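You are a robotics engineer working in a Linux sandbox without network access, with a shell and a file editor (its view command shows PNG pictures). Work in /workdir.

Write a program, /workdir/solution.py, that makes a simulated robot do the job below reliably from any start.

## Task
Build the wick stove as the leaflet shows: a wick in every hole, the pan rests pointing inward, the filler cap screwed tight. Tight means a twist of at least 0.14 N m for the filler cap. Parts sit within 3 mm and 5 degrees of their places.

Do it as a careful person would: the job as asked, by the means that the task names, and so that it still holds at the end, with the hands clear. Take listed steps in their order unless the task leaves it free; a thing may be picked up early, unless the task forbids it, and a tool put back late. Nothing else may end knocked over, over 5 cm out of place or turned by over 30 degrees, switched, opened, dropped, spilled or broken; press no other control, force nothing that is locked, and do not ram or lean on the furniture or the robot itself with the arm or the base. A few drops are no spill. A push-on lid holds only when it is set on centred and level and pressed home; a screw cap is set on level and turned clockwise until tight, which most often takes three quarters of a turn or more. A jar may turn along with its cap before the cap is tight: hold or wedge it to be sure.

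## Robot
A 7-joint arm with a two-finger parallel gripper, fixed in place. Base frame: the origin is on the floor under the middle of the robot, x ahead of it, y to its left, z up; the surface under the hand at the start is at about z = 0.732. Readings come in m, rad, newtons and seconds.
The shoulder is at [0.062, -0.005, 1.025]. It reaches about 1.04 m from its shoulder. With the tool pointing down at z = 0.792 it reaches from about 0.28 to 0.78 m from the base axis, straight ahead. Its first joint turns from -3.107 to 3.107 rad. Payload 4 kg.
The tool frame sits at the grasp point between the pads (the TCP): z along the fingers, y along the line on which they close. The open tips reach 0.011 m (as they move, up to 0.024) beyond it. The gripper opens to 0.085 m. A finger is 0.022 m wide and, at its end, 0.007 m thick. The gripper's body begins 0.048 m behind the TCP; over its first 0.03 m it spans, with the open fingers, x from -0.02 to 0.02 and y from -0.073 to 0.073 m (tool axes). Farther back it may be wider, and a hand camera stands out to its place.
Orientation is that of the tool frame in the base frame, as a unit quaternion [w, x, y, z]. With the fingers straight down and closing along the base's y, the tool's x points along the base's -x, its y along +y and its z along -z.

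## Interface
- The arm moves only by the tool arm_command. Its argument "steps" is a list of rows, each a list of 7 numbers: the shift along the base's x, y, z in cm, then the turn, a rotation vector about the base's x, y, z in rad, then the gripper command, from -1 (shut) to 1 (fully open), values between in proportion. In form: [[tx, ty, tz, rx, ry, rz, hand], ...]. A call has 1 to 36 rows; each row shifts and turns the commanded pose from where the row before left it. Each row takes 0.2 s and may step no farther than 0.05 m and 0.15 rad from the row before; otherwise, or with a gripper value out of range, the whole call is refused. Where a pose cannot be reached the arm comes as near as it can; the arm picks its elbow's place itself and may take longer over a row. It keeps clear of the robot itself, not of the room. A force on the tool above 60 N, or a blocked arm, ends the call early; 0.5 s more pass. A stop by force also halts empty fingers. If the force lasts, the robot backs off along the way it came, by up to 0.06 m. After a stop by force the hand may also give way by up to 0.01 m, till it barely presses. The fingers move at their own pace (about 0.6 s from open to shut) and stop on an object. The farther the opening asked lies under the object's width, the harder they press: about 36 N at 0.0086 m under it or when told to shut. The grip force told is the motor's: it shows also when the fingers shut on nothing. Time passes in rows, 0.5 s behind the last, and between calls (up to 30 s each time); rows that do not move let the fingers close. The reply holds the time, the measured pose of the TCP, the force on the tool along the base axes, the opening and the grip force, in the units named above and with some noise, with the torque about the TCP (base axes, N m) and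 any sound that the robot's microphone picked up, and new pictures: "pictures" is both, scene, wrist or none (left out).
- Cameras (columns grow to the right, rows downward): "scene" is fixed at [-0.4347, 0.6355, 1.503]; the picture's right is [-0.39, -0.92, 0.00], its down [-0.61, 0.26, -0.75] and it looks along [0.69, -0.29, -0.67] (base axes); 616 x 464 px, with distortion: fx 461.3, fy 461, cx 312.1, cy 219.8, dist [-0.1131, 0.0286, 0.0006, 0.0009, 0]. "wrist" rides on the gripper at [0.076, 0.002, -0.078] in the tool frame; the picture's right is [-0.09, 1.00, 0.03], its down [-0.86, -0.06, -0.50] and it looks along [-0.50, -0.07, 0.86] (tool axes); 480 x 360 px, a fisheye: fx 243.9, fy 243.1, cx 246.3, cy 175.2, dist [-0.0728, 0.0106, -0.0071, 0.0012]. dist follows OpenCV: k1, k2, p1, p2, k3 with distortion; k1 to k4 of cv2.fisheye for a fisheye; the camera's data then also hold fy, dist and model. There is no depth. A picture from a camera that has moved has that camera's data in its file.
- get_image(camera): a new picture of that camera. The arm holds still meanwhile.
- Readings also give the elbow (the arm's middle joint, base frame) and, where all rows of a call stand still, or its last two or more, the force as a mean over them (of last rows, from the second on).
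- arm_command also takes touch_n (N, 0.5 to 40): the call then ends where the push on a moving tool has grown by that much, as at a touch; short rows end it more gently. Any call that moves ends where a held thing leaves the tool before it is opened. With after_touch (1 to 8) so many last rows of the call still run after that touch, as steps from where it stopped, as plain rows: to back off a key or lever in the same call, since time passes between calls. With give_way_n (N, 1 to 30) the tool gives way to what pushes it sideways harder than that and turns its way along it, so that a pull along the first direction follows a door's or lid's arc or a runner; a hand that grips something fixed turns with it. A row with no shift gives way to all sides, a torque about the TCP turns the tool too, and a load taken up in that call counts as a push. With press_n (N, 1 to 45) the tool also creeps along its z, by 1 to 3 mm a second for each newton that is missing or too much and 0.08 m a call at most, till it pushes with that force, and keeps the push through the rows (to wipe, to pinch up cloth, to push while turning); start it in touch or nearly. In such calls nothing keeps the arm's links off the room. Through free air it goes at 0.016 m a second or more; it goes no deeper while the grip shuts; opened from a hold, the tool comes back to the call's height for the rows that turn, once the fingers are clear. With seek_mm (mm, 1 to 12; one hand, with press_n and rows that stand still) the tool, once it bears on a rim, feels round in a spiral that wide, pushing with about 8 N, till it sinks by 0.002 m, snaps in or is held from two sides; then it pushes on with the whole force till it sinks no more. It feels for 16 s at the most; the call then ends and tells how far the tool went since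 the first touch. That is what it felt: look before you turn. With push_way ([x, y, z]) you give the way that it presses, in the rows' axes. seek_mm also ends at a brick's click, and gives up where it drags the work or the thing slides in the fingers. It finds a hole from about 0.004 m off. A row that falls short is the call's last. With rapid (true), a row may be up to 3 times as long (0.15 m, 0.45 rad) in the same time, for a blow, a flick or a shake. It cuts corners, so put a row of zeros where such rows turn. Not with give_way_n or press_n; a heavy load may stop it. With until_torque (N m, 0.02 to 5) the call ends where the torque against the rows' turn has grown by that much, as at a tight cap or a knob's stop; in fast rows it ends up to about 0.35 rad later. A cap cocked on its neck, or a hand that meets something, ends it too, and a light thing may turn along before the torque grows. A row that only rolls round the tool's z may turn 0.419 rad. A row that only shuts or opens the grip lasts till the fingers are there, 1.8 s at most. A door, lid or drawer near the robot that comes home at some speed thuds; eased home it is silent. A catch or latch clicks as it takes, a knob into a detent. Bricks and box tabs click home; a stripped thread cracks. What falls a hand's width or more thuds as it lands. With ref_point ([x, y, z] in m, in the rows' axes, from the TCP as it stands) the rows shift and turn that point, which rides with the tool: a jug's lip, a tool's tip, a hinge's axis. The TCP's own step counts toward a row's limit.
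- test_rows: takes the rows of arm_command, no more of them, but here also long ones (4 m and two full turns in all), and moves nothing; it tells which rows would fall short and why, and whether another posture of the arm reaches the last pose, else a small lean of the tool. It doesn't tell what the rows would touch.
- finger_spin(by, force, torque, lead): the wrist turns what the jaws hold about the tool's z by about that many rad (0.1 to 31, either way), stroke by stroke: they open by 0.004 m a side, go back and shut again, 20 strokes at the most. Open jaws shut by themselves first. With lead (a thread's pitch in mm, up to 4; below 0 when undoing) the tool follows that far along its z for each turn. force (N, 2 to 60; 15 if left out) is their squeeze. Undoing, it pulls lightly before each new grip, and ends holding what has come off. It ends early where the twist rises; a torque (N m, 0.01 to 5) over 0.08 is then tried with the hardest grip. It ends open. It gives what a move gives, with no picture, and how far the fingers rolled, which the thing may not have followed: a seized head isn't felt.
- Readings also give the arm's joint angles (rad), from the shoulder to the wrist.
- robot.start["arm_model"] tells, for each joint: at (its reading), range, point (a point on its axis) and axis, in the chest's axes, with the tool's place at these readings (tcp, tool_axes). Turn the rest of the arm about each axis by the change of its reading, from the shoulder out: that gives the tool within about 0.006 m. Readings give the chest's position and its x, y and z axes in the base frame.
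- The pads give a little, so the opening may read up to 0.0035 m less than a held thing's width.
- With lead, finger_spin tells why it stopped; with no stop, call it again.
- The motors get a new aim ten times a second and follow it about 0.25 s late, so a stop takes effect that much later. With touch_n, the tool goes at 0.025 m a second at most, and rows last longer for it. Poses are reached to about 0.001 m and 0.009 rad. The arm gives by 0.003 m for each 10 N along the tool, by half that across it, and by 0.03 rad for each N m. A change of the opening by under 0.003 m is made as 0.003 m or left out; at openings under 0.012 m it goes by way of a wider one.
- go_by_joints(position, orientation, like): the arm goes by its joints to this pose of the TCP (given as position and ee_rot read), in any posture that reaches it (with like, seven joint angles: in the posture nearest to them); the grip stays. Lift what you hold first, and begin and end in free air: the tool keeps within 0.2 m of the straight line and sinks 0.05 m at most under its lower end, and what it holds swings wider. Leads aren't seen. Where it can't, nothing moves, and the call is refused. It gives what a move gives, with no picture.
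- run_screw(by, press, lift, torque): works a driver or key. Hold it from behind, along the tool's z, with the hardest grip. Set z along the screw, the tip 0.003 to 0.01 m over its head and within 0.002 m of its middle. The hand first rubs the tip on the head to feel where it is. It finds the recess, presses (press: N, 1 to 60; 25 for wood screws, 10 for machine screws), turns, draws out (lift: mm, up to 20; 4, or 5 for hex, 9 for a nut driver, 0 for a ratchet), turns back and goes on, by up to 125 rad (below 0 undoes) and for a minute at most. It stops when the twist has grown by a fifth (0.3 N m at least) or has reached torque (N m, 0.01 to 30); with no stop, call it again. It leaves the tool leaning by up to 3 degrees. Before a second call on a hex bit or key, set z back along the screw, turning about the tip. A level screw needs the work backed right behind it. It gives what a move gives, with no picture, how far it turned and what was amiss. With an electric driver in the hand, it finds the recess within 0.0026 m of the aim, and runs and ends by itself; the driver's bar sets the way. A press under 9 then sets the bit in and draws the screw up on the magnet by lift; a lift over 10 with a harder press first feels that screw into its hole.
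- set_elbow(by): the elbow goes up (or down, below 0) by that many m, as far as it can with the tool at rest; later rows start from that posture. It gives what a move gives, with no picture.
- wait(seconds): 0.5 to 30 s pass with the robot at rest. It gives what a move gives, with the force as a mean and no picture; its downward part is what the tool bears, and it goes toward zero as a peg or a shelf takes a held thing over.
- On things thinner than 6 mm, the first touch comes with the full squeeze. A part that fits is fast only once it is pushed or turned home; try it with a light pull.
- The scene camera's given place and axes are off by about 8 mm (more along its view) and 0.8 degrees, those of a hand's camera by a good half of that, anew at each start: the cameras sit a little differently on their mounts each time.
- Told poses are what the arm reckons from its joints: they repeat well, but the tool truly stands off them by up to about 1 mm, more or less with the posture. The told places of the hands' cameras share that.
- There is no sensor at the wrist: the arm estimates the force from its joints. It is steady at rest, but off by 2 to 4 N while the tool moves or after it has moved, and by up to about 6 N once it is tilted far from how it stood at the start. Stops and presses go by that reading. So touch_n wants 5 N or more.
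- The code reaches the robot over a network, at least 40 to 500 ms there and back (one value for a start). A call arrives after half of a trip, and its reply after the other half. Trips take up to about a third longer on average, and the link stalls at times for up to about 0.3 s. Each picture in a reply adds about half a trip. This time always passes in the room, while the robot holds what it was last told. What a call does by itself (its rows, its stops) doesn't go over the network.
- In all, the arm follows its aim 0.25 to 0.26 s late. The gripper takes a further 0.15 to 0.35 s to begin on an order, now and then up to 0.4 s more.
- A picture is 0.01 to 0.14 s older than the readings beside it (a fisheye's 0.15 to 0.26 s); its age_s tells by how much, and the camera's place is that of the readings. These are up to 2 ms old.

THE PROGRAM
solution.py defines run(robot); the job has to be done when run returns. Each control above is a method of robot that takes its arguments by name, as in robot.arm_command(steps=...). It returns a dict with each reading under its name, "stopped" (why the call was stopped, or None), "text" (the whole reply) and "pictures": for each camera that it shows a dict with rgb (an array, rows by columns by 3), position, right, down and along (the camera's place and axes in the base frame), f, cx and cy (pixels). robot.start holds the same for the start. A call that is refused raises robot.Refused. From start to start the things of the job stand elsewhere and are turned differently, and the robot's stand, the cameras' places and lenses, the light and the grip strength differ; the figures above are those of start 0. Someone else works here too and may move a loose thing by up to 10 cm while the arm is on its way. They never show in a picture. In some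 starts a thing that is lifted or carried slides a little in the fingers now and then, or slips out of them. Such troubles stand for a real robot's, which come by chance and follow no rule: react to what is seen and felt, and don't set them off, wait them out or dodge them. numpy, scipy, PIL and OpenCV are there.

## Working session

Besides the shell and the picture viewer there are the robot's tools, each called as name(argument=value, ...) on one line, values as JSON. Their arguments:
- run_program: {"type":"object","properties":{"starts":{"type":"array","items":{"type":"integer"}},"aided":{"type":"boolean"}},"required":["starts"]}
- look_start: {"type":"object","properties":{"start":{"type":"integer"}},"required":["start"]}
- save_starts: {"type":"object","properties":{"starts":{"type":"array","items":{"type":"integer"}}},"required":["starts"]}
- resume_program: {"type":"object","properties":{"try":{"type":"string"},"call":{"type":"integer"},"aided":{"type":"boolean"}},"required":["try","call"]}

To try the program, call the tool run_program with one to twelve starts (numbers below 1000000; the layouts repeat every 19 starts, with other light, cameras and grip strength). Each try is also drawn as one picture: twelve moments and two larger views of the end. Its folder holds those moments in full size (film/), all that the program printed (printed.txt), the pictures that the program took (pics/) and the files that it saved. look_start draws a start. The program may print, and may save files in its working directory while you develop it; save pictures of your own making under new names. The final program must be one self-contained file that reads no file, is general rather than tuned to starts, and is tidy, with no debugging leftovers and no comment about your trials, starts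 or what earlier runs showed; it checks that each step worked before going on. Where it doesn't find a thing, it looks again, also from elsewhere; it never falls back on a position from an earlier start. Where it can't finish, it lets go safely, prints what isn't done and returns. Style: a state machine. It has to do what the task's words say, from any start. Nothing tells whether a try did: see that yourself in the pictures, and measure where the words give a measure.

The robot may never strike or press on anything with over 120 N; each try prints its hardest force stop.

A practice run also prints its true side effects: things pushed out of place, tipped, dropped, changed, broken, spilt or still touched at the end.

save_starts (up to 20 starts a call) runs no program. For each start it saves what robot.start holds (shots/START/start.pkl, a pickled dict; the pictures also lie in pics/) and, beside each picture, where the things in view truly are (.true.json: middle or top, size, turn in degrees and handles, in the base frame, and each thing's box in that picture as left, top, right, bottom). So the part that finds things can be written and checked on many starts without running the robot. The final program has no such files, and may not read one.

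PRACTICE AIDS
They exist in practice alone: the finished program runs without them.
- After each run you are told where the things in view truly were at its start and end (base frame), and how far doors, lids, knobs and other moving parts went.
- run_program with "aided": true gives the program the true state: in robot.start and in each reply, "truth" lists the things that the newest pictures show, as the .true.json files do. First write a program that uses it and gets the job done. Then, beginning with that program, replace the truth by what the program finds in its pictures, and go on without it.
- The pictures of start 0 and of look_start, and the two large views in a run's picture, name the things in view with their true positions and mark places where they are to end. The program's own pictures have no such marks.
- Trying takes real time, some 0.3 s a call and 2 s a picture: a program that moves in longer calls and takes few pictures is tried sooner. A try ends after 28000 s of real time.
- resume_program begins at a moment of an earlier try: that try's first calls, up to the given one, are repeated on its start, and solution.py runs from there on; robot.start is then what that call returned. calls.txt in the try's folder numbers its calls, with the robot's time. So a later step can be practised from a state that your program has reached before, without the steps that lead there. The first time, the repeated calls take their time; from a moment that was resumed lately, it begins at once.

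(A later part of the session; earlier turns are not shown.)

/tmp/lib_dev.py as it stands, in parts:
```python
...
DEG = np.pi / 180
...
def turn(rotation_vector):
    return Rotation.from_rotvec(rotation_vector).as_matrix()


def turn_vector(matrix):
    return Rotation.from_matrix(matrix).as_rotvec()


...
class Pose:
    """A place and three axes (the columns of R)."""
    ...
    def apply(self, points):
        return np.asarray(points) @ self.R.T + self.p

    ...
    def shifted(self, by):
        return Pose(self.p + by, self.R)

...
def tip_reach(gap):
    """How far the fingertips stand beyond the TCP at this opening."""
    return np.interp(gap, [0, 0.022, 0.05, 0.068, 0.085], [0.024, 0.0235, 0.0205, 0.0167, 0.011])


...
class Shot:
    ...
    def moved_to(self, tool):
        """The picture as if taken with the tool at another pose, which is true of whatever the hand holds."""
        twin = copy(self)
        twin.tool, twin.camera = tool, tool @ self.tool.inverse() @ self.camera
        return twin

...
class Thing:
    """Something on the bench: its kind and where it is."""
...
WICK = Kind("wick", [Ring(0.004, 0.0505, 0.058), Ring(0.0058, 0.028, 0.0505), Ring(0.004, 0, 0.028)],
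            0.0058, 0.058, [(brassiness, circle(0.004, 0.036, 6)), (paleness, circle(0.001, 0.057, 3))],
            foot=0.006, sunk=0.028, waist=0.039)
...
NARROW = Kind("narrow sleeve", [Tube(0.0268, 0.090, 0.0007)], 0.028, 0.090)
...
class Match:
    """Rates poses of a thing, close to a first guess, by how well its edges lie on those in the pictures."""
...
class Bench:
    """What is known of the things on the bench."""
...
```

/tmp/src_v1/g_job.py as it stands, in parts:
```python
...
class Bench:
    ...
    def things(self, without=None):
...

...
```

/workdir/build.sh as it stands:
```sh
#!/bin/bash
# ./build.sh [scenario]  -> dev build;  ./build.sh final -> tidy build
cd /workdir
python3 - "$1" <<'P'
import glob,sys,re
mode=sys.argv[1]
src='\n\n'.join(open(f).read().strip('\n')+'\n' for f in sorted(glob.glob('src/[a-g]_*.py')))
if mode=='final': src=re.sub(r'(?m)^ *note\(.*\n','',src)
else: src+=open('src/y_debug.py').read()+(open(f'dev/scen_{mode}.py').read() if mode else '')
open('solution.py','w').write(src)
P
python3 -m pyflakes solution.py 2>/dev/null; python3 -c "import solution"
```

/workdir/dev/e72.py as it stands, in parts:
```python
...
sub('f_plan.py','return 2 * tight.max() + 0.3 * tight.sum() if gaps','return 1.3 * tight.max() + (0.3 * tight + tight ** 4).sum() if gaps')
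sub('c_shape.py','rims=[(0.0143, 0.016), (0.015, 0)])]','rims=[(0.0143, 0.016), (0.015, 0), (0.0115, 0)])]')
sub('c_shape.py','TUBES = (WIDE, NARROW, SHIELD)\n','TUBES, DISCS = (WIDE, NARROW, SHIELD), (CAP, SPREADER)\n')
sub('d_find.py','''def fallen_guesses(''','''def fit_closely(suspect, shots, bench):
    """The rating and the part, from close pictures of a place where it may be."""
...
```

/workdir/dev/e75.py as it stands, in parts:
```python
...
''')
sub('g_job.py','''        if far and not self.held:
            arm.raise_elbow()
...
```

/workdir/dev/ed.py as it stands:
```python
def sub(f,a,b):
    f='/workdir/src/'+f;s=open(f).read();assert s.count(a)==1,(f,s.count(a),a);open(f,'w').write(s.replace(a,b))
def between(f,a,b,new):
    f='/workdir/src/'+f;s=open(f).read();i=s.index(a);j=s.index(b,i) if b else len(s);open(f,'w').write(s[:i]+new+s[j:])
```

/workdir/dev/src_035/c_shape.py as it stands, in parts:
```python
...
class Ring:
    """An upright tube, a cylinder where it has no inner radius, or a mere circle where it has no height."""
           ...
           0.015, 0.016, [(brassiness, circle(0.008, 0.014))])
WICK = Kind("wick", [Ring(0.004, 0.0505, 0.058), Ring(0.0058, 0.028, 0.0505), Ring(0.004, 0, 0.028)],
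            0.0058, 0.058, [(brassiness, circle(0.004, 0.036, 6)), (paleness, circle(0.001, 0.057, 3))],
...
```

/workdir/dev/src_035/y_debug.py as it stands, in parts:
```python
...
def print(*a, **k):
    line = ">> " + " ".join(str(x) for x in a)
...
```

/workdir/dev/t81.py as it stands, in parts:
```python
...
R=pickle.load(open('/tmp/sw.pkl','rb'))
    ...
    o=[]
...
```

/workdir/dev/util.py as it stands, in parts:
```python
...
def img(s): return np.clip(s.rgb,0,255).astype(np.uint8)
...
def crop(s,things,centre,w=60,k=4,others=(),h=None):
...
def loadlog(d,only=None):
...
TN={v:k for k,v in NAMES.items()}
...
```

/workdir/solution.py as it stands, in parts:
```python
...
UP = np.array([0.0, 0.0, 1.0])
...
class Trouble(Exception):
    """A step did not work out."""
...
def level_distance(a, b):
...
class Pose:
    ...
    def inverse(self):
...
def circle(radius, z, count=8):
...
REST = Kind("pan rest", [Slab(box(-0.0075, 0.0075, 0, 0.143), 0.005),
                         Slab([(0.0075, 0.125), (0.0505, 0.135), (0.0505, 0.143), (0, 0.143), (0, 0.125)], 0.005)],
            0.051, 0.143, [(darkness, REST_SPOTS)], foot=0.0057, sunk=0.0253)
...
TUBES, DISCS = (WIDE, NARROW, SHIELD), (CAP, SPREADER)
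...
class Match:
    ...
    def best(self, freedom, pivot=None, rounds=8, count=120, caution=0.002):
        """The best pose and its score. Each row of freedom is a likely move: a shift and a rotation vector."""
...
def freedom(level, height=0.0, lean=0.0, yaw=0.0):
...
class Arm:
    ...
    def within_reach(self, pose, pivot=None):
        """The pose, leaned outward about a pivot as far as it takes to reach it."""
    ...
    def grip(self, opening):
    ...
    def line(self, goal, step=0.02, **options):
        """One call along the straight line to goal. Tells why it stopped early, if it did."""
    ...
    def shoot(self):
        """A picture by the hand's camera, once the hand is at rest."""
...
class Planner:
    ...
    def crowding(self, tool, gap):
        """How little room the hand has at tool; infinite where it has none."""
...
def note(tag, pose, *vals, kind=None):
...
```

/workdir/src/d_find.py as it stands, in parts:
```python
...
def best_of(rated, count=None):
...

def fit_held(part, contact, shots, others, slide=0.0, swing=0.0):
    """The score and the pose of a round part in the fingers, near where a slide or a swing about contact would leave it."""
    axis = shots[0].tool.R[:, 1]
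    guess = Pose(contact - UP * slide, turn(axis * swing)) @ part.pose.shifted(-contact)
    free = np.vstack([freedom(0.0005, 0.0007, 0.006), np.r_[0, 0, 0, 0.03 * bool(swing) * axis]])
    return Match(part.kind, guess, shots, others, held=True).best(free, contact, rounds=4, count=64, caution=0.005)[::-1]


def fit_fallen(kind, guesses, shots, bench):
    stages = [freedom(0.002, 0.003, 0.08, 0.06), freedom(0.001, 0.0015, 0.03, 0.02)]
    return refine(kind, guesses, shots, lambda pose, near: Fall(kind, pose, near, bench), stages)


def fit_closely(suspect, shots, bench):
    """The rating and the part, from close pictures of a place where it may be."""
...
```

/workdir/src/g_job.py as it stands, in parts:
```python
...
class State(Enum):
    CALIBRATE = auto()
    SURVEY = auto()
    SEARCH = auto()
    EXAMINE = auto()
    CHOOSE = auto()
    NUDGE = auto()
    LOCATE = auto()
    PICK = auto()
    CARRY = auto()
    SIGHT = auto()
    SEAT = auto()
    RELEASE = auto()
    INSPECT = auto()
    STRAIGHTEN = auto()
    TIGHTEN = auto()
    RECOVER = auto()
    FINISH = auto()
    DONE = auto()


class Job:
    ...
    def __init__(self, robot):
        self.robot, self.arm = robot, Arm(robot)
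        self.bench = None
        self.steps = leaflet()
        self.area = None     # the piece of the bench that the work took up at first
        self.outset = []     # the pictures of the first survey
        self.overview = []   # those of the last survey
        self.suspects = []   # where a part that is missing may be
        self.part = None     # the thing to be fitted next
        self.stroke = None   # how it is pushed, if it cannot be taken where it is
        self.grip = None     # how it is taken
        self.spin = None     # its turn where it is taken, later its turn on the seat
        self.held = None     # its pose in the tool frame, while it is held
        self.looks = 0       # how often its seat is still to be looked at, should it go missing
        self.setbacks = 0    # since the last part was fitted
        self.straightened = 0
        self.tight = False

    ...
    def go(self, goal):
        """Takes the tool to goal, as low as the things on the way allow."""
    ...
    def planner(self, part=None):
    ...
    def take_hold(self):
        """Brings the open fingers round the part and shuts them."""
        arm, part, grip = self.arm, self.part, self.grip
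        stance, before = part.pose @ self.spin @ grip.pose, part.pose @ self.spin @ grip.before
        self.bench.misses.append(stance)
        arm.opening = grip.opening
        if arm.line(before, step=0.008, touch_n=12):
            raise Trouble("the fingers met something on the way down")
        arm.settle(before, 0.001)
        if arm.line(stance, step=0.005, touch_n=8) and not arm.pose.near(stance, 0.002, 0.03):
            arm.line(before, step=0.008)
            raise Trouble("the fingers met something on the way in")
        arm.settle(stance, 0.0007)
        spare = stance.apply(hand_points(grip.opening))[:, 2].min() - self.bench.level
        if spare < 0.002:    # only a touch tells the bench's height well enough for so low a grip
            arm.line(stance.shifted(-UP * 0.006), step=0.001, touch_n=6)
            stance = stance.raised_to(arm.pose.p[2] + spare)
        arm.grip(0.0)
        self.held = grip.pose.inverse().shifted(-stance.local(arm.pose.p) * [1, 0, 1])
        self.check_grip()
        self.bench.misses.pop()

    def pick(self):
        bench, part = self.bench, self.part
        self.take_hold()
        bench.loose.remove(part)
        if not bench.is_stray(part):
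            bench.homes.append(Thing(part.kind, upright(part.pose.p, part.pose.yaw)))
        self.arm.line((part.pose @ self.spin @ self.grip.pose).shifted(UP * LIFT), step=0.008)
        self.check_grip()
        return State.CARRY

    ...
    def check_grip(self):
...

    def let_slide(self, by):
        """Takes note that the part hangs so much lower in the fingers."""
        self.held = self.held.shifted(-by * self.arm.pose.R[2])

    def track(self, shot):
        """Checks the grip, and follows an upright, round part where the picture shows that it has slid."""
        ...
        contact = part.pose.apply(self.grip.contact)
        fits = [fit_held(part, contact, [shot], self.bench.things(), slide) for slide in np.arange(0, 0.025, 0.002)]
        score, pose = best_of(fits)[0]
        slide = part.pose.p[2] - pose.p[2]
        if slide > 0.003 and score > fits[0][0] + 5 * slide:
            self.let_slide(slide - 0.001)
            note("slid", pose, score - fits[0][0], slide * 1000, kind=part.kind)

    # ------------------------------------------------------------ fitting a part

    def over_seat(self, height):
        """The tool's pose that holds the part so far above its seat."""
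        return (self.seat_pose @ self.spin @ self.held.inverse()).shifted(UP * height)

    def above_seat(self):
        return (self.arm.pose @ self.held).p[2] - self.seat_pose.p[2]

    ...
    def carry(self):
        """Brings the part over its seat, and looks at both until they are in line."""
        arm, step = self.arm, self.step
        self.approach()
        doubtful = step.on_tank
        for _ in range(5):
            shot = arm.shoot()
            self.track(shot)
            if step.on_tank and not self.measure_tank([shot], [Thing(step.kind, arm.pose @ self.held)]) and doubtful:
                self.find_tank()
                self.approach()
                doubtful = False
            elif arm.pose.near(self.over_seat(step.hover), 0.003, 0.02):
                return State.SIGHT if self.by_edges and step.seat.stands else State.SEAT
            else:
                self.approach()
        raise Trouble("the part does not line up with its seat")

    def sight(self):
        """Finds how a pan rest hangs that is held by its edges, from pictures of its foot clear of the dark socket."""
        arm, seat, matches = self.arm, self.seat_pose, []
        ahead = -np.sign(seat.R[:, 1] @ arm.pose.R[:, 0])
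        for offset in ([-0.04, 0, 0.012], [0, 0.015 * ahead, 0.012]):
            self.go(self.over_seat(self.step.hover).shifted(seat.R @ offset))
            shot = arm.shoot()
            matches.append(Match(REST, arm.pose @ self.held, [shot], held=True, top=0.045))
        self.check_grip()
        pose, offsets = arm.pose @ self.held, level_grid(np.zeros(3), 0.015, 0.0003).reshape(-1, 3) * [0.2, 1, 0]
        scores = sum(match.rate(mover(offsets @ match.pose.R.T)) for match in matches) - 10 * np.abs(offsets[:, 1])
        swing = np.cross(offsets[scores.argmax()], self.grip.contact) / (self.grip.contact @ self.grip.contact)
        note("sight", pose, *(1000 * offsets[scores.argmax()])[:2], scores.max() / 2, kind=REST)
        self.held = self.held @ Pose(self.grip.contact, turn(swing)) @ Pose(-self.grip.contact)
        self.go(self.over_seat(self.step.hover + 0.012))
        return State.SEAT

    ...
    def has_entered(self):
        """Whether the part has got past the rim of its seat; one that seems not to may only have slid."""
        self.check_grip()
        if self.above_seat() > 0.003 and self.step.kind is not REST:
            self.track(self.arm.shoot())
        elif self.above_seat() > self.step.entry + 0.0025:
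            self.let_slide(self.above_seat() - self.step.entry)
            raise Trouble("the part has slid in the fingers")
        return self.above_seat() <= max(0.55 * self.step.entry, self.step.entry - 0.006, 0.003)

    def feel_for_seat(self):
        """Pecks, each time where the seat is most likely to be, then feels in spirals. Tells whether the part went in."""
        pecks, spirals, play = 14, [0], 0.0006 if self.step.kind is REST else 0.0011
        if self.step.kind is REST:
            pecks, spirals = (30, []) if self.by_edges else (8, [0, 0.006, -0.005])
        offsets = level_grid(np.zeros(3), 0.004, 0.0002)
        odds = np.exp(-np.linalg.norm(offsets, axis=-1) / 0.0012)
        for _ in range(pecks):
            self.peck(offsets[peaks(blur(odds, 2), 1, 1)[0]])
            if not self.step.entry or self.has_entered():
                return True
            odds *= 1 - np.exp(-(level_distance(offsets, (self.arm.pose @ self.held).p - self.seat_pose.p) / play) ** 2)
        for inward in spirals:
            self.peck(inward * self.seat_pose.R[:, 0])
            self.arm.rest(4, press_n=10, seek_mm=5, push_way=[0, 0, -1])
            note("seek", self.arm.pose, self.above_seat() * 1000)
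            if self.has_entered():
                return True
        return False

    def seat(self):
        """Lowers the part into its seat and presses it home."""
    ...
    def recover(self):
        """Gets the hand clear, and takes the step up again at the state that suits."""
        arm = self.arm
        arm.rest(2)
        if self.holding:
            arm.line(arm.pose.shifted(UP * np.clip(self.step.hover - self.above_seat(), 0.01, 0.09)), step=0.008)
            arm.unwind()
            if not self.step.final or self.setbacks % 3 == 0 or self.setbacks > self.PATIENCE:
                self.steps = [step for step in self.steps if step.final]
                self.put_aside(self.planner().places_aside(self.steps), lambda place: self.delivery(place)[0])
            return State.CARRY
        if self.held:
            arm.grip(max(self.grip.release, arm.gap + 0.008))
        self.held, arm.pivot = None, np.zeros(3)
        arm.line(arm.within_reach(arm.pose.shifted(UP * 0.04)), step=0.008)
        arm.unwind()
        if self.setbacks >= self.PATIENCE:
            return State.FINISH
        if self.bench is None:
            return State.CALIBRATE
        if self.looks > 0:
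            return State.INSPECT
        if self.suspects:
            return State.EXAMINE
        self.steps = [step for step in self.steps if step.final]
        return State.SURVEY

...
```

run_program(starts=[302,303,307,308], aided=true)

```text
start 302: the program ran to its end; ended at 661 s after 417 calls; force stops 0; side effects: none; picture: runs/036_start302/film.png
truly, at the start (base frame, m): stove tank middle [0.47, 0.5, 0.766], turned -44.0 degrees; stove wick middle [0.151, 0.602, 0.761], turned -70.0 degrees; stove wick middle [0.183, 0.579, 0.761], turned 167.0 degrees; stove wick middle [0.216, 0.557, 0.761], turned -69.0 degrees; stove wick middle [0.249, 0.534, 0.761], turned -13.0 degrees; stove wick middle [0.176, 0.638, 0.761], turned -62.0 degrees; stove wick middle [0.208, 0.616, 0.761], turned 163.0 degrees; stove wick middle [0.241, 0.593, 0.761], turned 105.0 degrees; stove wick middle [0.274, 0.57, 0.761], turned 63.0 degrees; wide flame sleeve middle [0.418, 0.702, 0.768], turned 146.0 degrees; narrow flame sleeve middle [0.285, 0.814, 0.771], turned 47.0 degrees; wind shield middle [0.751, 0.343, 0.773], turned 139.0 degrees; flame spreader middle [0.318, 0.435, 0.738], turned -46.0 degrees; pan rest middle [0.566, 0.258, 0.803], turned -116.0 degrees; pan rest middle [0.615, 0.233, 0.803], turned -116.0 degrees; pan rest middle [0.664, 0.209, 0.803], turned -116.0 degrees
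truly, at the end (base frame, m): stove tank middle [0.471, 0.5, 0.766], turned -44.0 degrees; stove wick middle [0.496, 0.526, 0.797], turned -39.0 degrees; stove wick middle [0.435, 0.5, 0.797], turned -46.0 degrees; stove wick middle [0.445, 0.525, 0.797], turned 74.0 degrees; stove wick middle [0.47, 0.537, 0.797], turned -30.0 degrees; wide flame sleeve middle [0.471, 0.5, 0.828], turned 117.0 degrees; narrow flame sleeve middle [0.471, 0.501, 0.841], turned 18.0 degrees; wind shield middle [0.751, 0.343, 0.773], turned 139.0 degrees; flame spreader middle [0.471, 0.501, 0.89], turned 179.0 degrees; pan rest middle [0.566, 0.258, 0.803], turned -116.0 degrees; pan rest middle [0.615, 0.233, 0.803], turned -116.0 degrees; pan rest middle [0.664, 0.209, 0.803], turned -116.0 degrees; filler cap middle [0.448, 0.303, 0.734], turned -34.0 degrees; leaflet middle [0.639, 0.724, 0.858], turned -46.0 degrees; wick block middle [0.212, 0.586, 0.743], turned -35.0 degrees; slotted block middle [0.605, 0.213, 0.742], turned -26.0 degrees
The stove is built.

start 303: the program ran to its end; ended at 714 s after 430 calls; force stops 0; side effects: none; picture: runs/036_start303/film.png
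truly, at the start (base frame, m): stove tank middle [0.421, 0.434, 0.763], turned -155.0 degrees; stove wick middle [0.145, 0.543, 0.758], turned -91.0 degrees; stove wick middle [0.164, 0.507, 0.758], turned -135.0 degrees; stove wick middle [0.182, 0.472, 0.758], turned 25.0 degrees; stove wick middle [0.201, 0.437, 0.758], turned -69.0 degrees; stove wick middle [0.184, 0.563, 0.758], turned 109.0 degrees; stove wick middle [0.203, 0.528, 0.758], turned -50.0 degrees; stove wick middle [0.221, 0.492, 0.758], turned -34.0 degrees; stove wick middle [0.24, 0.457, 0.758], turned 154.0 degrees; wide flame sleeve middle [0.255, 0.748, 0.766], turned 14.0 degrees; narrow flame sleeve middle [0.356, 0.622, 0.768], turned -41.0 degrees; wind shield middle [0.607, 0.212, 0.771], turned -155.0 degrees; flame spreader middle [0.2, 0.323, 0.736], turned 24.0 degrees; pan rest middle [0.38, 0.182, 0.8], turned -128.0 degrees; pan rest middle [0.423, 0.148, 0.8], turned -127.0 degrees; pan rest middle [0.467, 0.114, 0.8], turned -128.0 degrees
truly, at the end (base frame, m): stove tank middle [0.421, 0.434, 0.763], turned -155.0 degrees; stove wick middle [0.387, 0.447, 0.794], turned 6.0 degrees; stove wick middle [0.406, 0.467, 0.794], turned -28.0 degrees; stove wick middle [0.433, 0.468, 0.794], turned 15.0 degrees; stove wick middle [0.436, 0.401, 0.794], turned -114.0 degrees; stove wick middle [0.388, 0.419, 0.794], turned 149.0 degrees; wide flame sleeve middle [0.421, 0.434, 0.826], turned -20.0 degrees; narrow flame sleeve middle [0.421, 0.435, 0.838], turned -46.0 degrees; wind shield middle [0.607, 0.212, 0.771], turned -155.0 degrees; flame spreader middle [0.421, 0.435, 0.888], turned 19.0 degrees; pan rest middle [0.38, 0.182, 0.8], turned -128.0 degrees; pan rest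 middle [0.423, 0.148, 0.8], turned -127.0 degrees; pan rest middle [0.467, 0.114, 0.8], turned -128.0 degrees; filler cap middle [0.314, 0.259, 0.731], turned 99.0 degrees; leaflet middle [0.639, 0.59, 0.856], turned -54.0 degrees; wick block middle [0.192, 0.5, 0.74], turned -62.0 degrees
The stove is built.

start 307: the program ran to its end; ended at 706 s after 435 calls; force stops 0; side effects: none; picture: runs/036_start307/film.png
truly, at the start (base frame, m): stove tank middle [0.421, 0.529, 0.773], turned -62.0 degrees; stove wick middle [0.109, 0.576, 0.768], turned 78.0 degrees; stove wick middle [0.135, 0.546, 0.768], turned -3.0 degrees; stove wick middle [0.162, 0.516, 0.768], turned -109.0 degrees; stove wick middle [0.188, 0.486, 0.768], turned 76.0 degrees; stove wick middle [0.142, 0.605, 0.768], turned 118.0 degrees; stove wick middle [0.169, 0.575, 0.768], turned -88.0 degrees; stove wick middle [0.195, 0.545, 0.768], turned -51.0 degrees; stove wick middle [0.221, 0.515, 0.768], turned -149.0 degrees; wide flame sleeve middle [0.607, 0.388, 0.776], turned -89.0 degrees; narrow flame sleeve middle [0.344, 0.759, 0.778], turned -13.0 degrees; wind shield middle [0.109, 0.731, 0.781], turned -34.0 degrees; flame spreader middle [0.275, 0.668, 0.746], turned -168.0 degrees; pan rest middle [0.518, 0.298, 0.81], turned -148.0 degrees; pan rest middle [0.548, 0.251, 0.81], turned -148.0 degrees; pan rest middle [0.577, 0.204, 0.81], turned -148.0 degrees
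truly, at the end (base frame, m): stove tank middle [0.421, 0.529, 0.773], turned -62.0 degrees; stove wick middle [0.431, 0.564, 0.804], turned -14.0 degrees; stove wick middle [0.388, 0.512, 0.804], turned 13.0 degrees; stove wick middle [0.386, 0.539, 0.804], turned 116.0 degrees; stove wick middle [0.404, 0.561, 0.804], turned 179.0 degrees; stove wick middle [0.438, 0.497, 0.804], turned 118.0 degrees; wide flame sleeve middle [0.421, 0.529, 0.836], turned -62.0 degrees; narrow flame sleeve middle [0.421, 0.529, 0.848], turned -30.0 degrees; wind shield middle [0.109, 0.731, 0.781], turned -34.0 degrees; flame spreader middle [0.42, 0.529, 0.898], turned 174.0 degrees; pan rest middle [0.518, 0.298, 0.81], turned -148.0 degrees; pan rest middle [0.548, 0.251, 0.81], turned -148.0 degrees; pan rest middle [0.577, 0.204, 0.81], turned -148.0 degrees; filler cap middle [0.597, 0.118, 0.741], turned -14.0 degrees; leaflet middle [0.594, 0.758, 0.866], turned -47.0 degrees; wick block middle [0.165, 0.545, 0.75], turned -49.0 degrees
The stove is built.

start 308: the program ran to its end; ended at 855 s after 467 calls; force stops 0; side effects: none; picture: runs/036_start308/film.png
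truly, at the start (base frame, m): stove tank middle [0.477, 0.569, 0.768], turned -52.0 degrees; stove wick middle [0.144, 0.647, 0.763], turned -127.0 degrees; stove wick middle [0.16, 0.61, 0.763], turned 118.0 degrees; stove wick middle [0.176, 0.573, 0.763], turned -134.0 degrees; stove wick middle [0.192, 0.537, 0.763], turned -63.0 degrees; stove wick middle [0.185, 0.664, 0.763], turned 163.0 degrees; stove wick middle [0.201, 0.627, 0.763], turned -154.0 degrees; stove wick middle [0.217, 0.591, 0.763], turned 86.0 degrees; stove wick middle [0.233, 0.554, 0.763], turned 147.0 degrees; wide flame sleeve middle [0.087, 0.743, 0.77], turned 175.0 degrees; narrow flame sleeve middle [0.257, 0.782, 0.773], turned 171.0 degrees; wind shield middle [0.614, 0.399, 0.775], turned -66.0 degrees; flame spreader middle [0.299, 0.379, 0.74], turned 52.0 degrees; pan rest middle [0.512, 0.317, 0.805], turned -118.0 degrees; pan rest middle [0.561, 0.292, 0.805], turned -118.0 degrees; pan rest middle [0.61, 0.266, 0.805], turned -118.0 degrees
truly, at the end (base frame, m): stove tank middle [0.477, 0.569, 0.768], turned -52.0 degrees; stove wick middle [0.455, 0.597, 0.799], turned 167.0 degrees; stove wick middle [0.448, 0.547, 0.799], turned -100.0 degrees; stove wick middle [0.441, 0.574, 0.799], turned 144.0 degrees; stove wick middle [0.481, 0.605, 0.799], turned -147.0 degrees; wide flame sleeve middle [0.477, 0.569, 0.83], turned 166.0 degrees; narrow flame sleeve middle [0.477, 0.569, 0.843], turned 149.0 degrees; wind shield middle [0.614, 0.399, 0.775], turned -66.0 degrees; flame spreader middle [0.476, 0.57, 0.892], turned 44.0 degrees; pan rest middle [0.512, 0.317, 0.805], turned -118.0 degrees; pan rest middle [0.561, 0.292, 0.805], turned -118.0 degrees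; pan rest middle [0.61, 0.266, 0.805], turned -118.0 degrees; filler cap middle [0.426, 0.316, 0.736], turned 66.0 degrees; leaflet middle [0.649, 0.788, 0.861], turned -40.0 degrees; slotted block middle [0.55, 0.271, 0.744], turned -28.0 degrees; wick block middle [0.188, 0.6, 0.745], turned -66.0 degrees
wick 8, pick: the part is not in the fingers
The stove is built.
```

```bash
cd /workdir/dev; grep -h "slid\|>>" ../runs/036*/notes.txt; cat > t82.py <<'E'
from t13 import *
res=[]
for d in sorted(glob.glob('../runs/036*')):
  G={}
  for s in loadlog(d):
    if s.tag.startswith('_carry2'): G.setdefault(s.step,[]).append(s)
  for step,S in G.items():
    S=S[-4:];s=S[-1];k=s.kind;pose=s.tool@s.held;S=[x.moved_to(s.tool) for x in S]
    c=s.tool.apply([0,0,tip_reach(s.gap)-0.007]);ax=s.tool.R[:,1]
    for off in (0,8,-14):
        p=Pose(c,turn(ax*off*DEG))@pose.shifted(-c);t=Thing(k,p)
        F=[fit_held(t,c,S,(),0,sw*DEG) for sw in (0,-24,-16,-10,-5,5,10,16,24)]
        res.append(((d,step,len(S)),k.name,off,[(a,Match(k,q,S,held=True).weight,turn_vector(q.R@pose.R.T)@ax/DEG) for a,q in F]))
pickle.dump(res,open('/tmp/sw.pkl','wb'));print([r[0][2] for r in res[::3]])
E
OMP_NUM_THREADS=1 timeout 570 python3 t82.py; python3 t81.py
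```

```text
>> The stove is built. s107 c417
>> The stove is built. s107 c430
>> The stove is built. s107 c435
wick 7: slid s69 c250 0.05 5.45 err -2.0 0.2 -5.5 tilt 0.2/0
>> wick 8, pick: the part is not in the fingers s77 c282
>> The stove is built. s127 c467
[4, 4, 4, 4, 4, 4, 4, 4, 4, 4, 4, 4, 4, 4, 4, 4, 4, 4, 4, 4, 4, 4, 4, 4, 4, 4, 4, 4, 4, 4, 4, 4, 4, 4, 4, 4, 4, 4, 4, 4, 4, 4, 4, 4]
flame sp None 4  0/ 0  0/ 0  0/ 0 |  0/ 0  0/ 0  1/ 0 |
flame sp 0.1  4  0/ 0  0/ 0  0/ 0 |  0/ 0  1/ 0  0/ 0 |
flame sp 0.2  4  0/ 0  0/ 0  0/ 0 |  0/ 0  0/ 0  1/ 0 |
flame sp 0.3  4  0/ 0  0/ 0  0/ 0 |  0/ 0  0/ 0  1/ 0 |
narrow s None 4  0/ 0  0/ 0  1/ 0 |  0/ 0  0/ 0  1/ 0 |
narrow s 0.1  4  1/ 1  2/ 0  1/ 0 |  0/ 0  3/ 0  1/ 0 |
narrow s 0.2  4  1/ 1  2/ 0  1/ 0 |  0/ 0  3/ 0  1/ 0 |
narrow s 0.3  4  0/ 0  2/ 0  1/ 0 |  0/ 0  2/ 0  1/ 0 |
wick     None 32  0/ 0  0/ 0  0/ 0 |  0/ 0  0/ 0  1/ 0 |
wick     0.1  32  0/ 0  0/ 0  0/ 0 |  0/ 0  1/ 0  1/ 0 |
wick     0.2  32  0/ 0  0/ 0  0/ 0 |  0/ 0  1/ 0  1/ 0 |
wick     0.3  32  0/ 0  0/ 0  0/ 0 |  0/ 0  0/ 0  1/ 0 |
wide sle None 4  0/ 0  0/ 0  0/ 0 |  0/ 0  0/ 0  0/ 0 |
wide sle 0.1  4  0/ 0  0/ 0  0/ 0 |  0/ 0  0/ 0  0/ 0 |
wide sle 0.2  4  0/ 0  0/ 0  0/ 0 |  0/ 0  0/ 0  0/ 0 |
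wide sle 0.3  4  0/ 0  0/ 0  0/ 0 |  0/ 0  0/ 0  0/ 0 |
```

```bash
cd /workdir/dev; cat > /tmp/e.py <<'E'
from ed import *
between('d_find.py','def fit_held(','def fit_fallen(','''def fit_slipped(part, contact, shots, others, swings):
    """The pose of a round part that has slid or swung about contact in the fingers; None if the pictures show neither."""
    axis, doubt = shots[0].tool.R[:, 1], len(shots) ** -0.5

    def fit(slide, swing):
        guess = Pose(contact - UP * slide, turn(axis * swing)) @ part.pose.shifted(-contact)
        free = np.vstack([freedom(0.0005, 0.0007, 0.006), np.r_[0, 0, 0, 0.03 * bool(swing) * axis]])
        match = Match(part.kind, guess, shots, others, held=True)
        return match.best(free, contact, rounds=4, count=64, caution=0.005)[::-1]

    slides = [fit(slide, 0) for slide in np.arange(0, 0.025, 0.002)]
    still, (sliding, slid) = slides[0][0], best_of(slides)[0]
    for swinging, swung in best_of([fit(0, swing * DEG) for swing in swings], 1):
        if swinging > max(still + 0.06 * doubt, sliding + 0.03 * doubt):
            return swung
    slide = part.pose.p[2] - slid.p[2]
    return part.pose.shifted(-UP * (slide - 0.001)) if slide > 0.003 and sliding > still + 5 * slide * doubt else None


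''')
between('g_job.py','    def let_slide(self','    # ------------------------------------------------------------ fitting a part','''    def slip(self, shots, swings=(-24, -16, -10, -5, 5, 10, 16, 24)):
        """A round part's new pose in the tool frame, where the pictures show that it has slipped; else None."""
        tool = self.arm.pose
        part = Thing(self.step.kind, tool @ self.held)
        shots = [shot.moved_to(tool) for shot in shots]
        pose = fit_slipped(part, part.pose.apply(self.grip.contact), shots, self.bench.things(), swings)
        note("track", part.pose, kind=part.kind)
        note("slid", pose, len(shots), *(1000 * (pose.p - part.pose.p)), kind=part.kind) if pose else 0
        return pose and tool.inverse() @ pose

''')
sub('g_job.py','''            self.track(shot)
            if step.on_tank and not''','''            self.check_grip()
            if step.kind is not REST and step.seat.stands and not self.gauged and (self.setbacks or self.slip([shot])):
                return State.GAUGE
            if step.on_tank and not''')
sub('g_job.py','''    def sight(self):''','''    def gauge(self):
        """Finds how a round part hangs in the fingers, from pictures of it against different backgrounds."""
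        arm, shots = self.arm, []
        for offset in [*circle(0.03, 0.03, 4), UP * 0.03]:
            pose = arm.within_reach(self.over_seat(self.step.hover).shifted(offset))
            if len(shots) < 4 and self.planner().crowding(pose, arm.gap) < 1:
                self.go(pose)
                shots.append(arm.shoot())
        self.check_grip()
        self.held, self.gauged = self.slip(shots or [arm.shoot()]) or self.held, True
        return State.CARRY

    def sight(self):''')
between('g_job.py','        if self.above_seat() > 0.003 and self.step.kind is not REST:','        return self.above_seat() <= max','''        early = self.above_seat() - self.step.entry
        if self.step.kind is REST and early > 0.0025:
            self.held = self.held.shifted(-early * self.arm.pose.R[2])
            raise Trouble("the part has slid in the fingers")
        if self.step.kind in TUBES + DISCS and self.above_seat() > 0.003:
            self.held = self.slip([self.arm.shoot()], swings=()) or self.held
''')
sub('g_job.py','''        pecks, spirals, play = 14, [0], 0.0006 if self.step.kind is REST else 0.0011
        if self.step.kind is REST:
            pecks, spirals = (30, []) if self.by_edges else (8, [0, 0.006, -0.005])
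''','''        if self.step.kind is REST:
            play, pecks, spirals = (0.0006, 30, []) if self.by_edges else (0.0006, 8, [0, 0.006, -0.005])
        else:
            play, pecks, spirals = (0.0011, 12, [0]) if self.gauged else (0.0011, 5, [])
''')
sub('g_job.py','    SIGHT = auto()\n','    GAUGE = auto()\n    SIGHT = auto()\n')
sub('g_job.py','''        self.looks = 0       #''','''        self.gauged = False  # whether that pose has been checked against several pictures
        self.looks = 0       #''')
sub('g_job.py','''        self.take_hold()
        bench.loose.remove(part)
''','''        self.take_hold()
        self.gauged = False
        bench.loose.remove(part)
''')
sub('g_job.py','''        if self.holding:
            arm.line(arm.pose.shifted(UP * np.clip(''','''        if self.holding:
            self.gauged = False
            arm.line(arm.pose.shifted(UP * np.clip(''')
E
python3 -c "import sys;sys.path.insert(0,'.');exec(open('/tmp/e.py').read())"; cd ..; ./build.sh; grep -n "let_slide\|self.track" solution.py; cd dev
cat > t83.py <<'E'
from t13 import *
res={}
for d in sorted(glob.glob('../runs/036*')):
  G={}
  for s in loadlog(d):
    if s.tag.startswith('_carry2'): G.setdefault(s.step,[]).append(s)
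  for step,S in G.items():
    if step in ('wick 2','wick 4','wick 6'): continue
    S=S[-4:];s=S[-1];k=s.kind;pose=s.tool@s.held;S=[x.moved_to(s.tool) for x in S]
    c=s.tool.apply([0,0,tip_reach(s.gap)-0.007]);ax=s.tool.R[:,1]
    for off,sl in ((0,0),(8,0),(-8,0),(0,0.005),(0,0.009)):
        p=Pose(c+UP*sl,turn(ax*off*DEG))@pose.shifted(-c);t=Thing(k,p)
        q=fit_slipped(t,c,S,s.things,(-24,-16,-10,-5,5,10,16,24)) or p
        res.setdefault((k.name,off,sl),[]).append('%.0f/%.0f'%(level_distance(q.p,pose.p)*1000,(q.p-pose.p)[2]*1000))
for k,v in res.items(): print(k,*v)
E
OMP_NUM_THREADS=1 timeout 570 python3 t83.py
```

```text
('wick', 0, 0) 0/0 0/0 0/0 0/0 0/0 0/0 0/0 0/0 0/0 0/0 0/0 2/-0 2/-0 2/-0 2/-0 2/-0 0/0 0/-4 0/0 2/-0
('wick', 8, 0) 2/-1 1/-0 2/-0 1/-0 1/-0 2/-0 1/-0 2/-0 1/-0 1/-0 1/-1 2/-0 2/-0 1/-0 2/-0 2/-0 1/-0 2/-0 2/0 2/-0
('wick', -8, 0) 2/-0 1/-1 2/-0 2/-0 1/-0 2/0 1/-0 2/-0 2/-0 1/-0 1/-1 2/-0 2/-0 1/-0 2/-1 2/-0 1/-1 1/-0 1/0 2/-0
('wick', 0, 0.005) 0/-0 0/1 0/-1 0/0 0/1 0/-2 0/-1 0/0 0/0 0/-1 0/-1 0/-1 0/-1 0/-2 0/-1 0/-0 0/-0 17/9 0/2 0/-3
('wick', 0, 0.009) 0/-0 0/1 0/-1 0/0 0/1 0/-2 0/-1 0/0 0/0 0/-1 0/-1 0/-1 0/-1 0/-2 0/-1 0/-0 0/-0 16/12 0/2 0/-3
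('wide sleeve', 0, 0) 0/0 0/0 0/0 0/0
('wide sleeve', 8, 0) 0/0 0/0 1/-1 0/0
('wide sleeve', -8, 0) 0/1 1/1 1/-1 0/-0
('wide sleeve', 0, 0.005) 0/2 0/5 0/1 0/1
('wide sleeve', 0, 0.009) 0/2 0/4 0/1 0/1
('narrow sleeve', 0, 0) 0/0 0/0 0/0 0/0
('narrow sleeve', 8, 0) 3/0 1/0 1/-0 2/0
('narrow sleeve', -8, 0) 12/1 1/0 1/0 2/-0
('narrow sleeve', 0, 0.005) 0/5 0/2 0/5 0/5
('narrow sleeve', 0, 0.009) 0/9 0/2 0/9 2/9
('flame spreader', 0, 0) 0/0 0/0 0/0 0/0
('flame spreader', 8, 0) 0/-1 1/-1 1/-1 1/-0
('flame spreader', -8, 0) 0/-1 3/0 1/-1 0/-0
('flame spreader', 0, 0.005) 0/-1 0/-0 0/-1 0/0
('flame spreader', 0, 0.009) 0/-1 0/-0 0/-1 0/0
```

```bash
cd /workdir/dev; cat > t84.py <<'E'
from t13 import *
ims=[]
for d in sorted(glob.glob('../runs/036*')):
  G={}
  for s in loadlog(d):
    if s.tag.startswith('_carry2'): G.setdefault(s.step,[]).append(s)
  row=[]
  for step in ('wick 1','wick 5'):
    for s in G[step][:3]:
        p=s.tool@s.held;row.append(crop(s,[(WICK,p)],p.apply(UP*0.02),w=25,k=4))
  ims.append(np.hstack(row))
cv2.imwrite('/tmp/n.png',np.vstack(ims)[...,::-1])
E
OMP_NUM_THREADS=1 python3 t84.py
```

```text
(no output)
```

View /tmp/n.png

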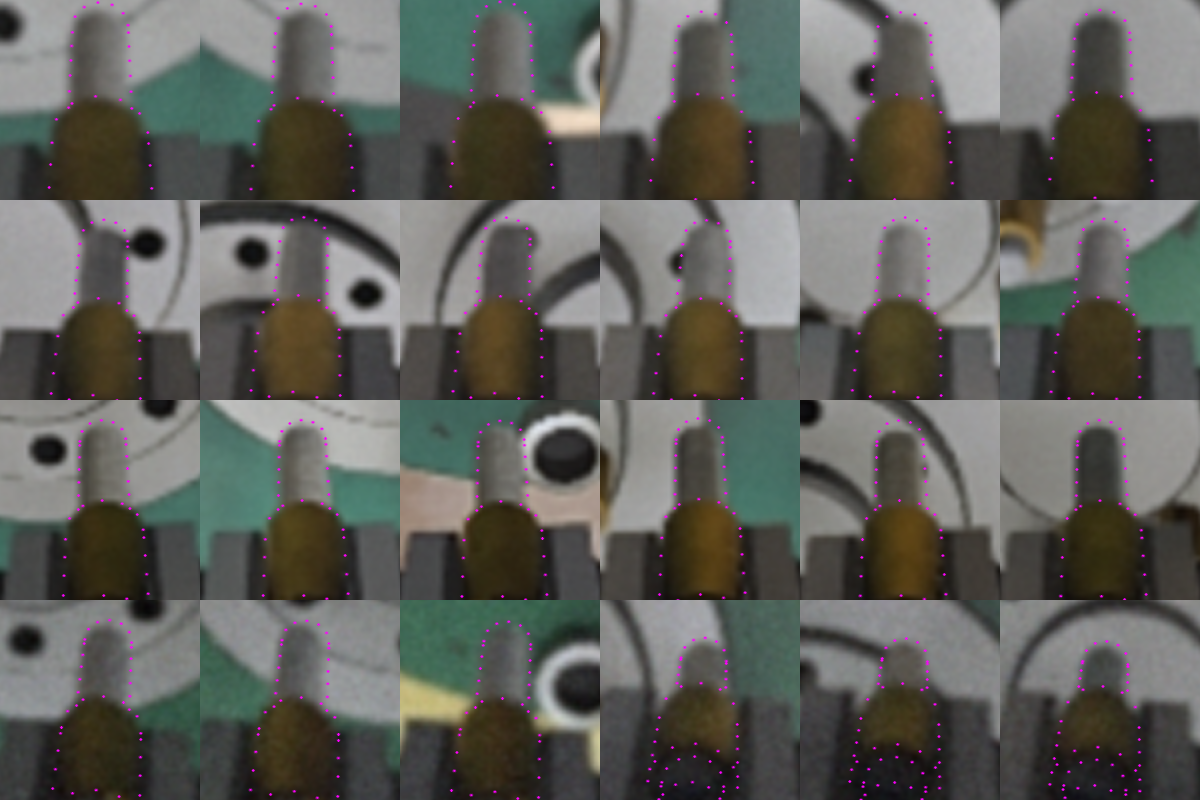

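```bash
cd /workdir/dev; S=$(grep "wick .: examine" ../runs/0{2,3}*/notes.txt | awk '$6>0.2' | sed -E 's#../runs/([^/]*)/notes.txt:.*examine s([0-9]+) .*#\1:\2#' | awk 'NR%2==0' | head -30); echo $S > /tmp/S; cat > t85.py <<'E'
from t13 import *
for a in sys.argv[1:]:
    d,i=a.split(':');i=int(i);d='../runs/'+d
    try: L=loadlog('',only=d+f'/log{(i-3)//110 or ""}.pkl');o=(i-3)//110*110
    except Exception: continue
    if i-o>=110: L+=loadlog('',only=d+f'/log{i//110}.pkl')
    S=L[i-o-3:i-o+1];del L;s=S[-1];b=Bench(s.things[0].pose);b.loose=s.things[1:-1]
    r,t=fit_closely(s.things[-1],S,b);T=[x for y in S for x in y.r.get('truth') or [] if x['name']==TN[t.kind]]
    print(a,'%.2f'%r,'z%.0f'%((t.middle-b.tank.pose.p)[2]*1000),round(t.pose.tilt/DEG),'e%.1f'%min([np.linalg.norm(t.middle-x['centre'])*1000 for x in T],default=-1))
E
OMP_NUM_THREADS=1 python3 t85.py $S > /tmp/old.txt
cat > /tmp/e.py <<'E'
from ed import *
sub('c_shape.py',"Ring(0.0058, 0.028, 0.0505), Ring(0.004, 0, 0.028)],","Ring(0.0058, 0.028, 0.0505), Ring(0.004, 0.0028, 0.028),\n                     Ring(0.002, 0, 0.0028, rims=[(0.002, 0)])],")
sub('d_find.py','''    axis, doubt = shots[0].tool.R[:, 1], len(shots) ** -0.5
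''','''    axis, doubt = shots[0].tool.R[:, 1], len(shots) ** -0.5
    enough = 0.8 * Match(part.kind, part.pose, shots, others, held=True).weight + 1e-9
''')
sub('d_find.py','''        return match.best(free, contact, rounds=4, count=64, caution=0.005)[::-1]
''','''        pose, score = match.best(free, contact, rounds=4, count=64, caution=0.005)
        return score * min(match.weight / enough, 1), pose      # seen end on, a part has too few edges to count
''')
E
python3 -c "import sys;sys.path.insert(0,'.');exec(open('/tmp/e.py').read())"; (OMP_NUM_THREADS=1 python3 t85.py $S > /tmp/new.txt &) ; OMP_NUM_THREADS=1 timeout 400 python3 t83.py | grep -v "wide\|flame"; paste /tmp/old.txt <(cut -d' ' -f2- /tmp/new.txt)
```

```text
('wick', 0, 0) 0/0 0/0 0/0 0/0 0/0 0/0 0/0 0/0 0/0 0/0 0/0 0/0 0/0 0/0 0/0 0/0 0/0 0/-2 0/0 0/0
('wick', 8, 0) 0/-1 0/-1 0/-0 1/-0 0/-1 0/-1 1/-1 0/-0 1/-0 1/-0 0/-1 0/-1 1/-1 0/-1 0/-0 0/-0 1/-0 1/-0 1/0 1/-1
('wick', -8, 0) 0/-1 1/-0 0/-0 0/-0 0/-1 1/-0 0/-0 1/-0 1/-0 1/-0 1/-1 0/-0 1/-1 0/-0 0/-0 1/-1 1/-0 1/-0 1/-0 1/-1
('wick', 0, 0.005) 0/0 0/1 0/-0 0/1 0/1 0/0 0/-0 0/0 0/0 0/-0 0/-1 0/-1 0/-1 0/-1 0/0 0/-0 0/-1 0/-2 0/2 0/-2
('wick', 0, 0.009) 0/0 0/1 0/-0 0/1 0/1 0/0 0/-0 0/0 0/0 0/-0 0/-1 0/-1 0/-1 0/-1 0/0 0/-0 0/-1 0/-2 0/2 0/-2
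('narrow sleeve', 0, 0) 0/0 0/0 0/0 0/0
('narrow sleeve', 8, 0) 3/0 1/0 1/-0 2/0
('narrow sleeve', -8, 0) 12/1 1/0 1/0 2/-0
('narrow sleeve', 0, 0.005) 0/5 0/2 0/5 0/5
('narrow sleeve', 0, 0.009) 0/9 0/2 0/9 2/9
035_start308:64 0.44 z67 65 e-1.0	0.44 z66 69 e-1.0
036_start308:94 0.39 z35 1 e1.3	0.39 z35 1 e1.3
```

```bash
cd /workdir/dev; cat > t86.py <<'E'
from t13 import *
ims=[]
for d in sorted(glob.glob('../runs/036*')):
    S=[s for s in loadlog(d) if s.tag.startswith('_carry2') and s.kind is NARROW][-4:]
    s=S[-1];k=s.kind;pose=s.tool@s.held;S=[x.moved_to(s.tool) for x in S]
    c=s.tool.apply([0,0,tip_reach(s.gap)-0.007])
    M=[Match(k,pose.shifted(UP*z),S,s.things,held=True) for z in np.arange(0.009,-0.01,-0.002)]
    print(np.round([m.best(freedom(0.0005,0.0007,0.006),c,rounds=4,count=64,caution=0.005)[1] for m in M],2),np.round([m.weight for m in M]))
    ims.append(crop(s,[(k,pose),(k,pose.shifted(UP*0.009))],pose.apply(UP*0.07),w=75,k=2))
cv2.imwrite('/tmp/n.png',np.hstack(ims)[...,::-1])
E
OMP_NUM_THREADS=1 python3 t86.py
```

```text
[0.57 0.56 0.57 0.56 0.58 0.56 0.52 0.51 0.46 0.4 ] [ 97. 101. 111. 119. 126. 139. 145. 147. 160. 179.]
[0.37 0.4  0.42 0.5  0.52 0.51 0.48 0.31 0.25 0.24] [132. 136. 139. 148. 160. 172. 188. 213. 236. 261.]
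[0.59 0.59 0.6  0.6  0.61 0.57 0.53 0.51 0.46 0.43] [116. 121. 122. 126. 130. 144. 159. 165. 191. 203.]
[0.54 0.55 0.54 0.53 0.52 0.52 0.51 0.47 0.41 0.39] [115. 116. 123. 129. 132. 140. 149. 159. 189. 204.]
```

View /tmp/n.png

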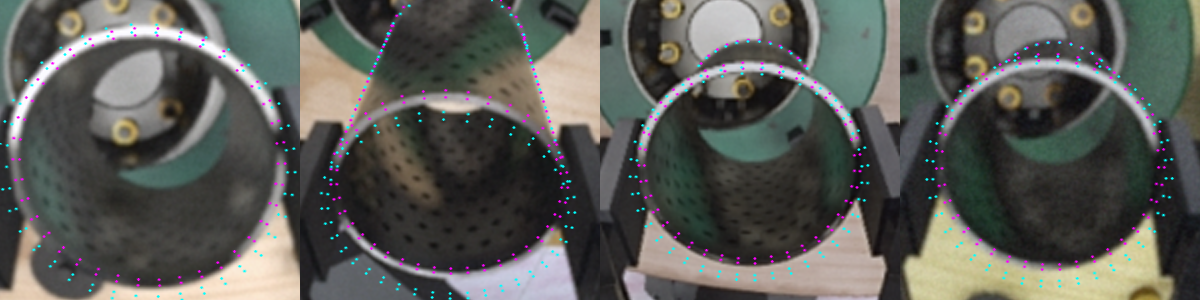

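```bash
cd /workdir; grep -H ": press" runs/*/notes.txt | awk '{v=$NF; if (v>1.2) print}' | cut -c6-80 | sed 's#/notes.txt##' | paste - - | head -40; grep -h ": press" runs/*/notes.txt | wc -l; grep -H ": slid s" runs/*/notes.txt | cut -c6-120| sed 's#/notes.txt##' | head -30; cd dev; cat > t87.py <<'E'
from t13 import *
ims=[]
for d in sorted(glob.glob('../runs/036*'))[::2]:
    s=[s for s in loadlog(d) if s.tag.startswith('_carry2') and s.kind is NARROW][-1]
    im=img(s).copy();im[s.clear<0.5,0]+=60;ims.append(im)
cv2.imwrite('/tmp/n.png',np.hstack(ims)[...,::-1])
E
python3 t87.py; grep -n "def hand_boxes" -A22 ../src/a_head.py
```

```text
010_start0:wick 2: press s46 c517 6.23	011_start0:wide sleeve: press s74 c399 4.14
011_start0:wind shield: press s92 c482 2.20	011_start1:wind shield: press s92 c446 1.66
011_start11:wind shield: press s92 c452 2.02	011_start15:wind shield: press s105 c481 1.89
011_start16:wind shield: press s92 c446 1.41	011_start2:wind shield: press s98 c456 1.95
011_start4:wind shield: press s92 c439 1.77	011_start5:wind shield: press s93 c436 1.71
011_start7:wind shield: press s92 c426 2.31	011_start9:wind shield: press s93 c465 1.40
012_start22:narrow sleeve: press s70 c327 2.61	012_start22:pan rest 3: press s140 c566 15.48
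012_start27:pan rest 2: press s92 c493 4.46	012_start33:wick 4: press s40 c183 1.30
012_start38:wick 6: press s50 c288 1.80	012_start38:wide sleeve: press s66 c359 3.99
012_start38:wind shield: press s81 c429 2.12	012_start40:wick 1: press s25 c114 1.30
012_start40:pan rest 2: press s93 c500 4.24	013_start22:wick 7: press s59 c257 1.60
013_start34:wide sleeve: press s69 c318 4.27	013_start40:wind shield: press s120 c481 1.74
013_start40:pan rest 3: press s132 c532 11.47	014_start11:wind shield: press s67 c264 2.68
014_start3:wick 1: press s24 c78 1.70	014_start3:wind shield: press s70 c286 2.74
016_start0:narrow sleeve: press s74 c381 2.70	016_start3:wick 3: press s39 c168 1.70
016_start3:flame spreader: press s96 c437 3.91	017_start6:wick 3: press s85 c308 14.32
019_start101:pan rest 1: press s179 c584 18.55	019_start107:pan rest 2: press s59 c214 2.01
026_start211:pan rest 1: press s89 c487 1.38	026_start213:narrow sleeve: press s64 c346 2.73
026_start227:pan rest 2: press s87 c502 1.92	026_start238:pan rest 2: press s90 c520 5.98
026_start270:pan rest 3: press s87 c489 1.52	026_start270:pan rest 2: press s95 c522 17.41
035_start308:pan rest 1: press s122 c665 2.66	036_start308:narrow sleeve: press s117 c421 3.95
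1252
012_start22:flame spreader: slid s75 c346  err 0.2 0.2 -1.0 tilt 0.4/0
012_start38:wide sleeve: slid s65 c351  err 1.2 0.7 -0.3 tilt 0.6/1
014_start0:narrow sleeve: slid s69 c266  err -1.0 -0.5 -1.5 tilt 0.3/0
017_start8:wick 5: slid s81 c309  err -0.8 -1.1 -3.1 tilt 0.3/0
017_start8:wick 6: slid s144 c485  err -1.9 -0.4 -5.9 tilt 90.6/90
017_start8:wide sleeve: slid s157 c540  err -0.1 1.2 0.0 tilt 0.4/0
018_start109:wide sleeve: slid s62 c307 0.12
018_start110:flame spreader: slid s67 c344 0.09
026_start227:wick 8: slid s55 c283 0.02
026_start238:wick 6: slid s47 c232 0.05
026_start243:wide sleeve: slid s61 c324 0.36
029_start7:narrow sleeve: slid s114 c477 0.03 err -0.2 -1.9 -2.6 tilt 0.2/179
035_start307:wick 5: slid s43 c221 0.03
036_start308:wick 7: slid s69 c250 0.05 5.45 err -2.0 0.2 -5.5 tilt 0.2/0
145:def hand_boxes(gap):
146-    """The hand as boxes in the tool frame: rows of (x0, x1, y0, y1, z0, z1)."""
147-    tip, half = tip_reach(gap), gap / 2
148-    flare = min(half + 0.034, 0.075)
149-    finger = [(-0.011, 0.011, half, half + 0.007, tip - 0.038, tip),
150-              (-0.008, 0.008, half, half + 0.012, tip - 0.038, tip - 0.008),
151-              (-0.018, 0.018, half * 0.8, half + 0.015, tip - 0.05, tip - 0.035),
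152-              (-0.015, 0.015, half * 0.6, flare, tip - 0.06, tip - 0.04),
153-              (-0.018, 0.018, half * 0.3, (flare + 0.075) / 2, -0.06, tip - 0.055)]
154-    other = [(x0, x1, -y1, -y0, z0, z1) for x0, x1, y0, y1, z0, z1 in finger]
155-    palm = [(-0.02, 0.02, -0.075, 0.075, -0.10, -0.048)]
156-    body = [(-0.042, 0.042, -0.044, 0.044, -0.26, -0.088), (-0.058, -0.03, -0.02, 0.02, -0.12, -0.075)]
157-    cameras = [(0.045, 0.11, -0.025, 0.025, -0.14, -0.067), (0.04, 0.08, -0.048, 0.048, -0.165, -0.133)]
158-    return np.array(finger + other + palm + body + cameras)
159-
160-
```

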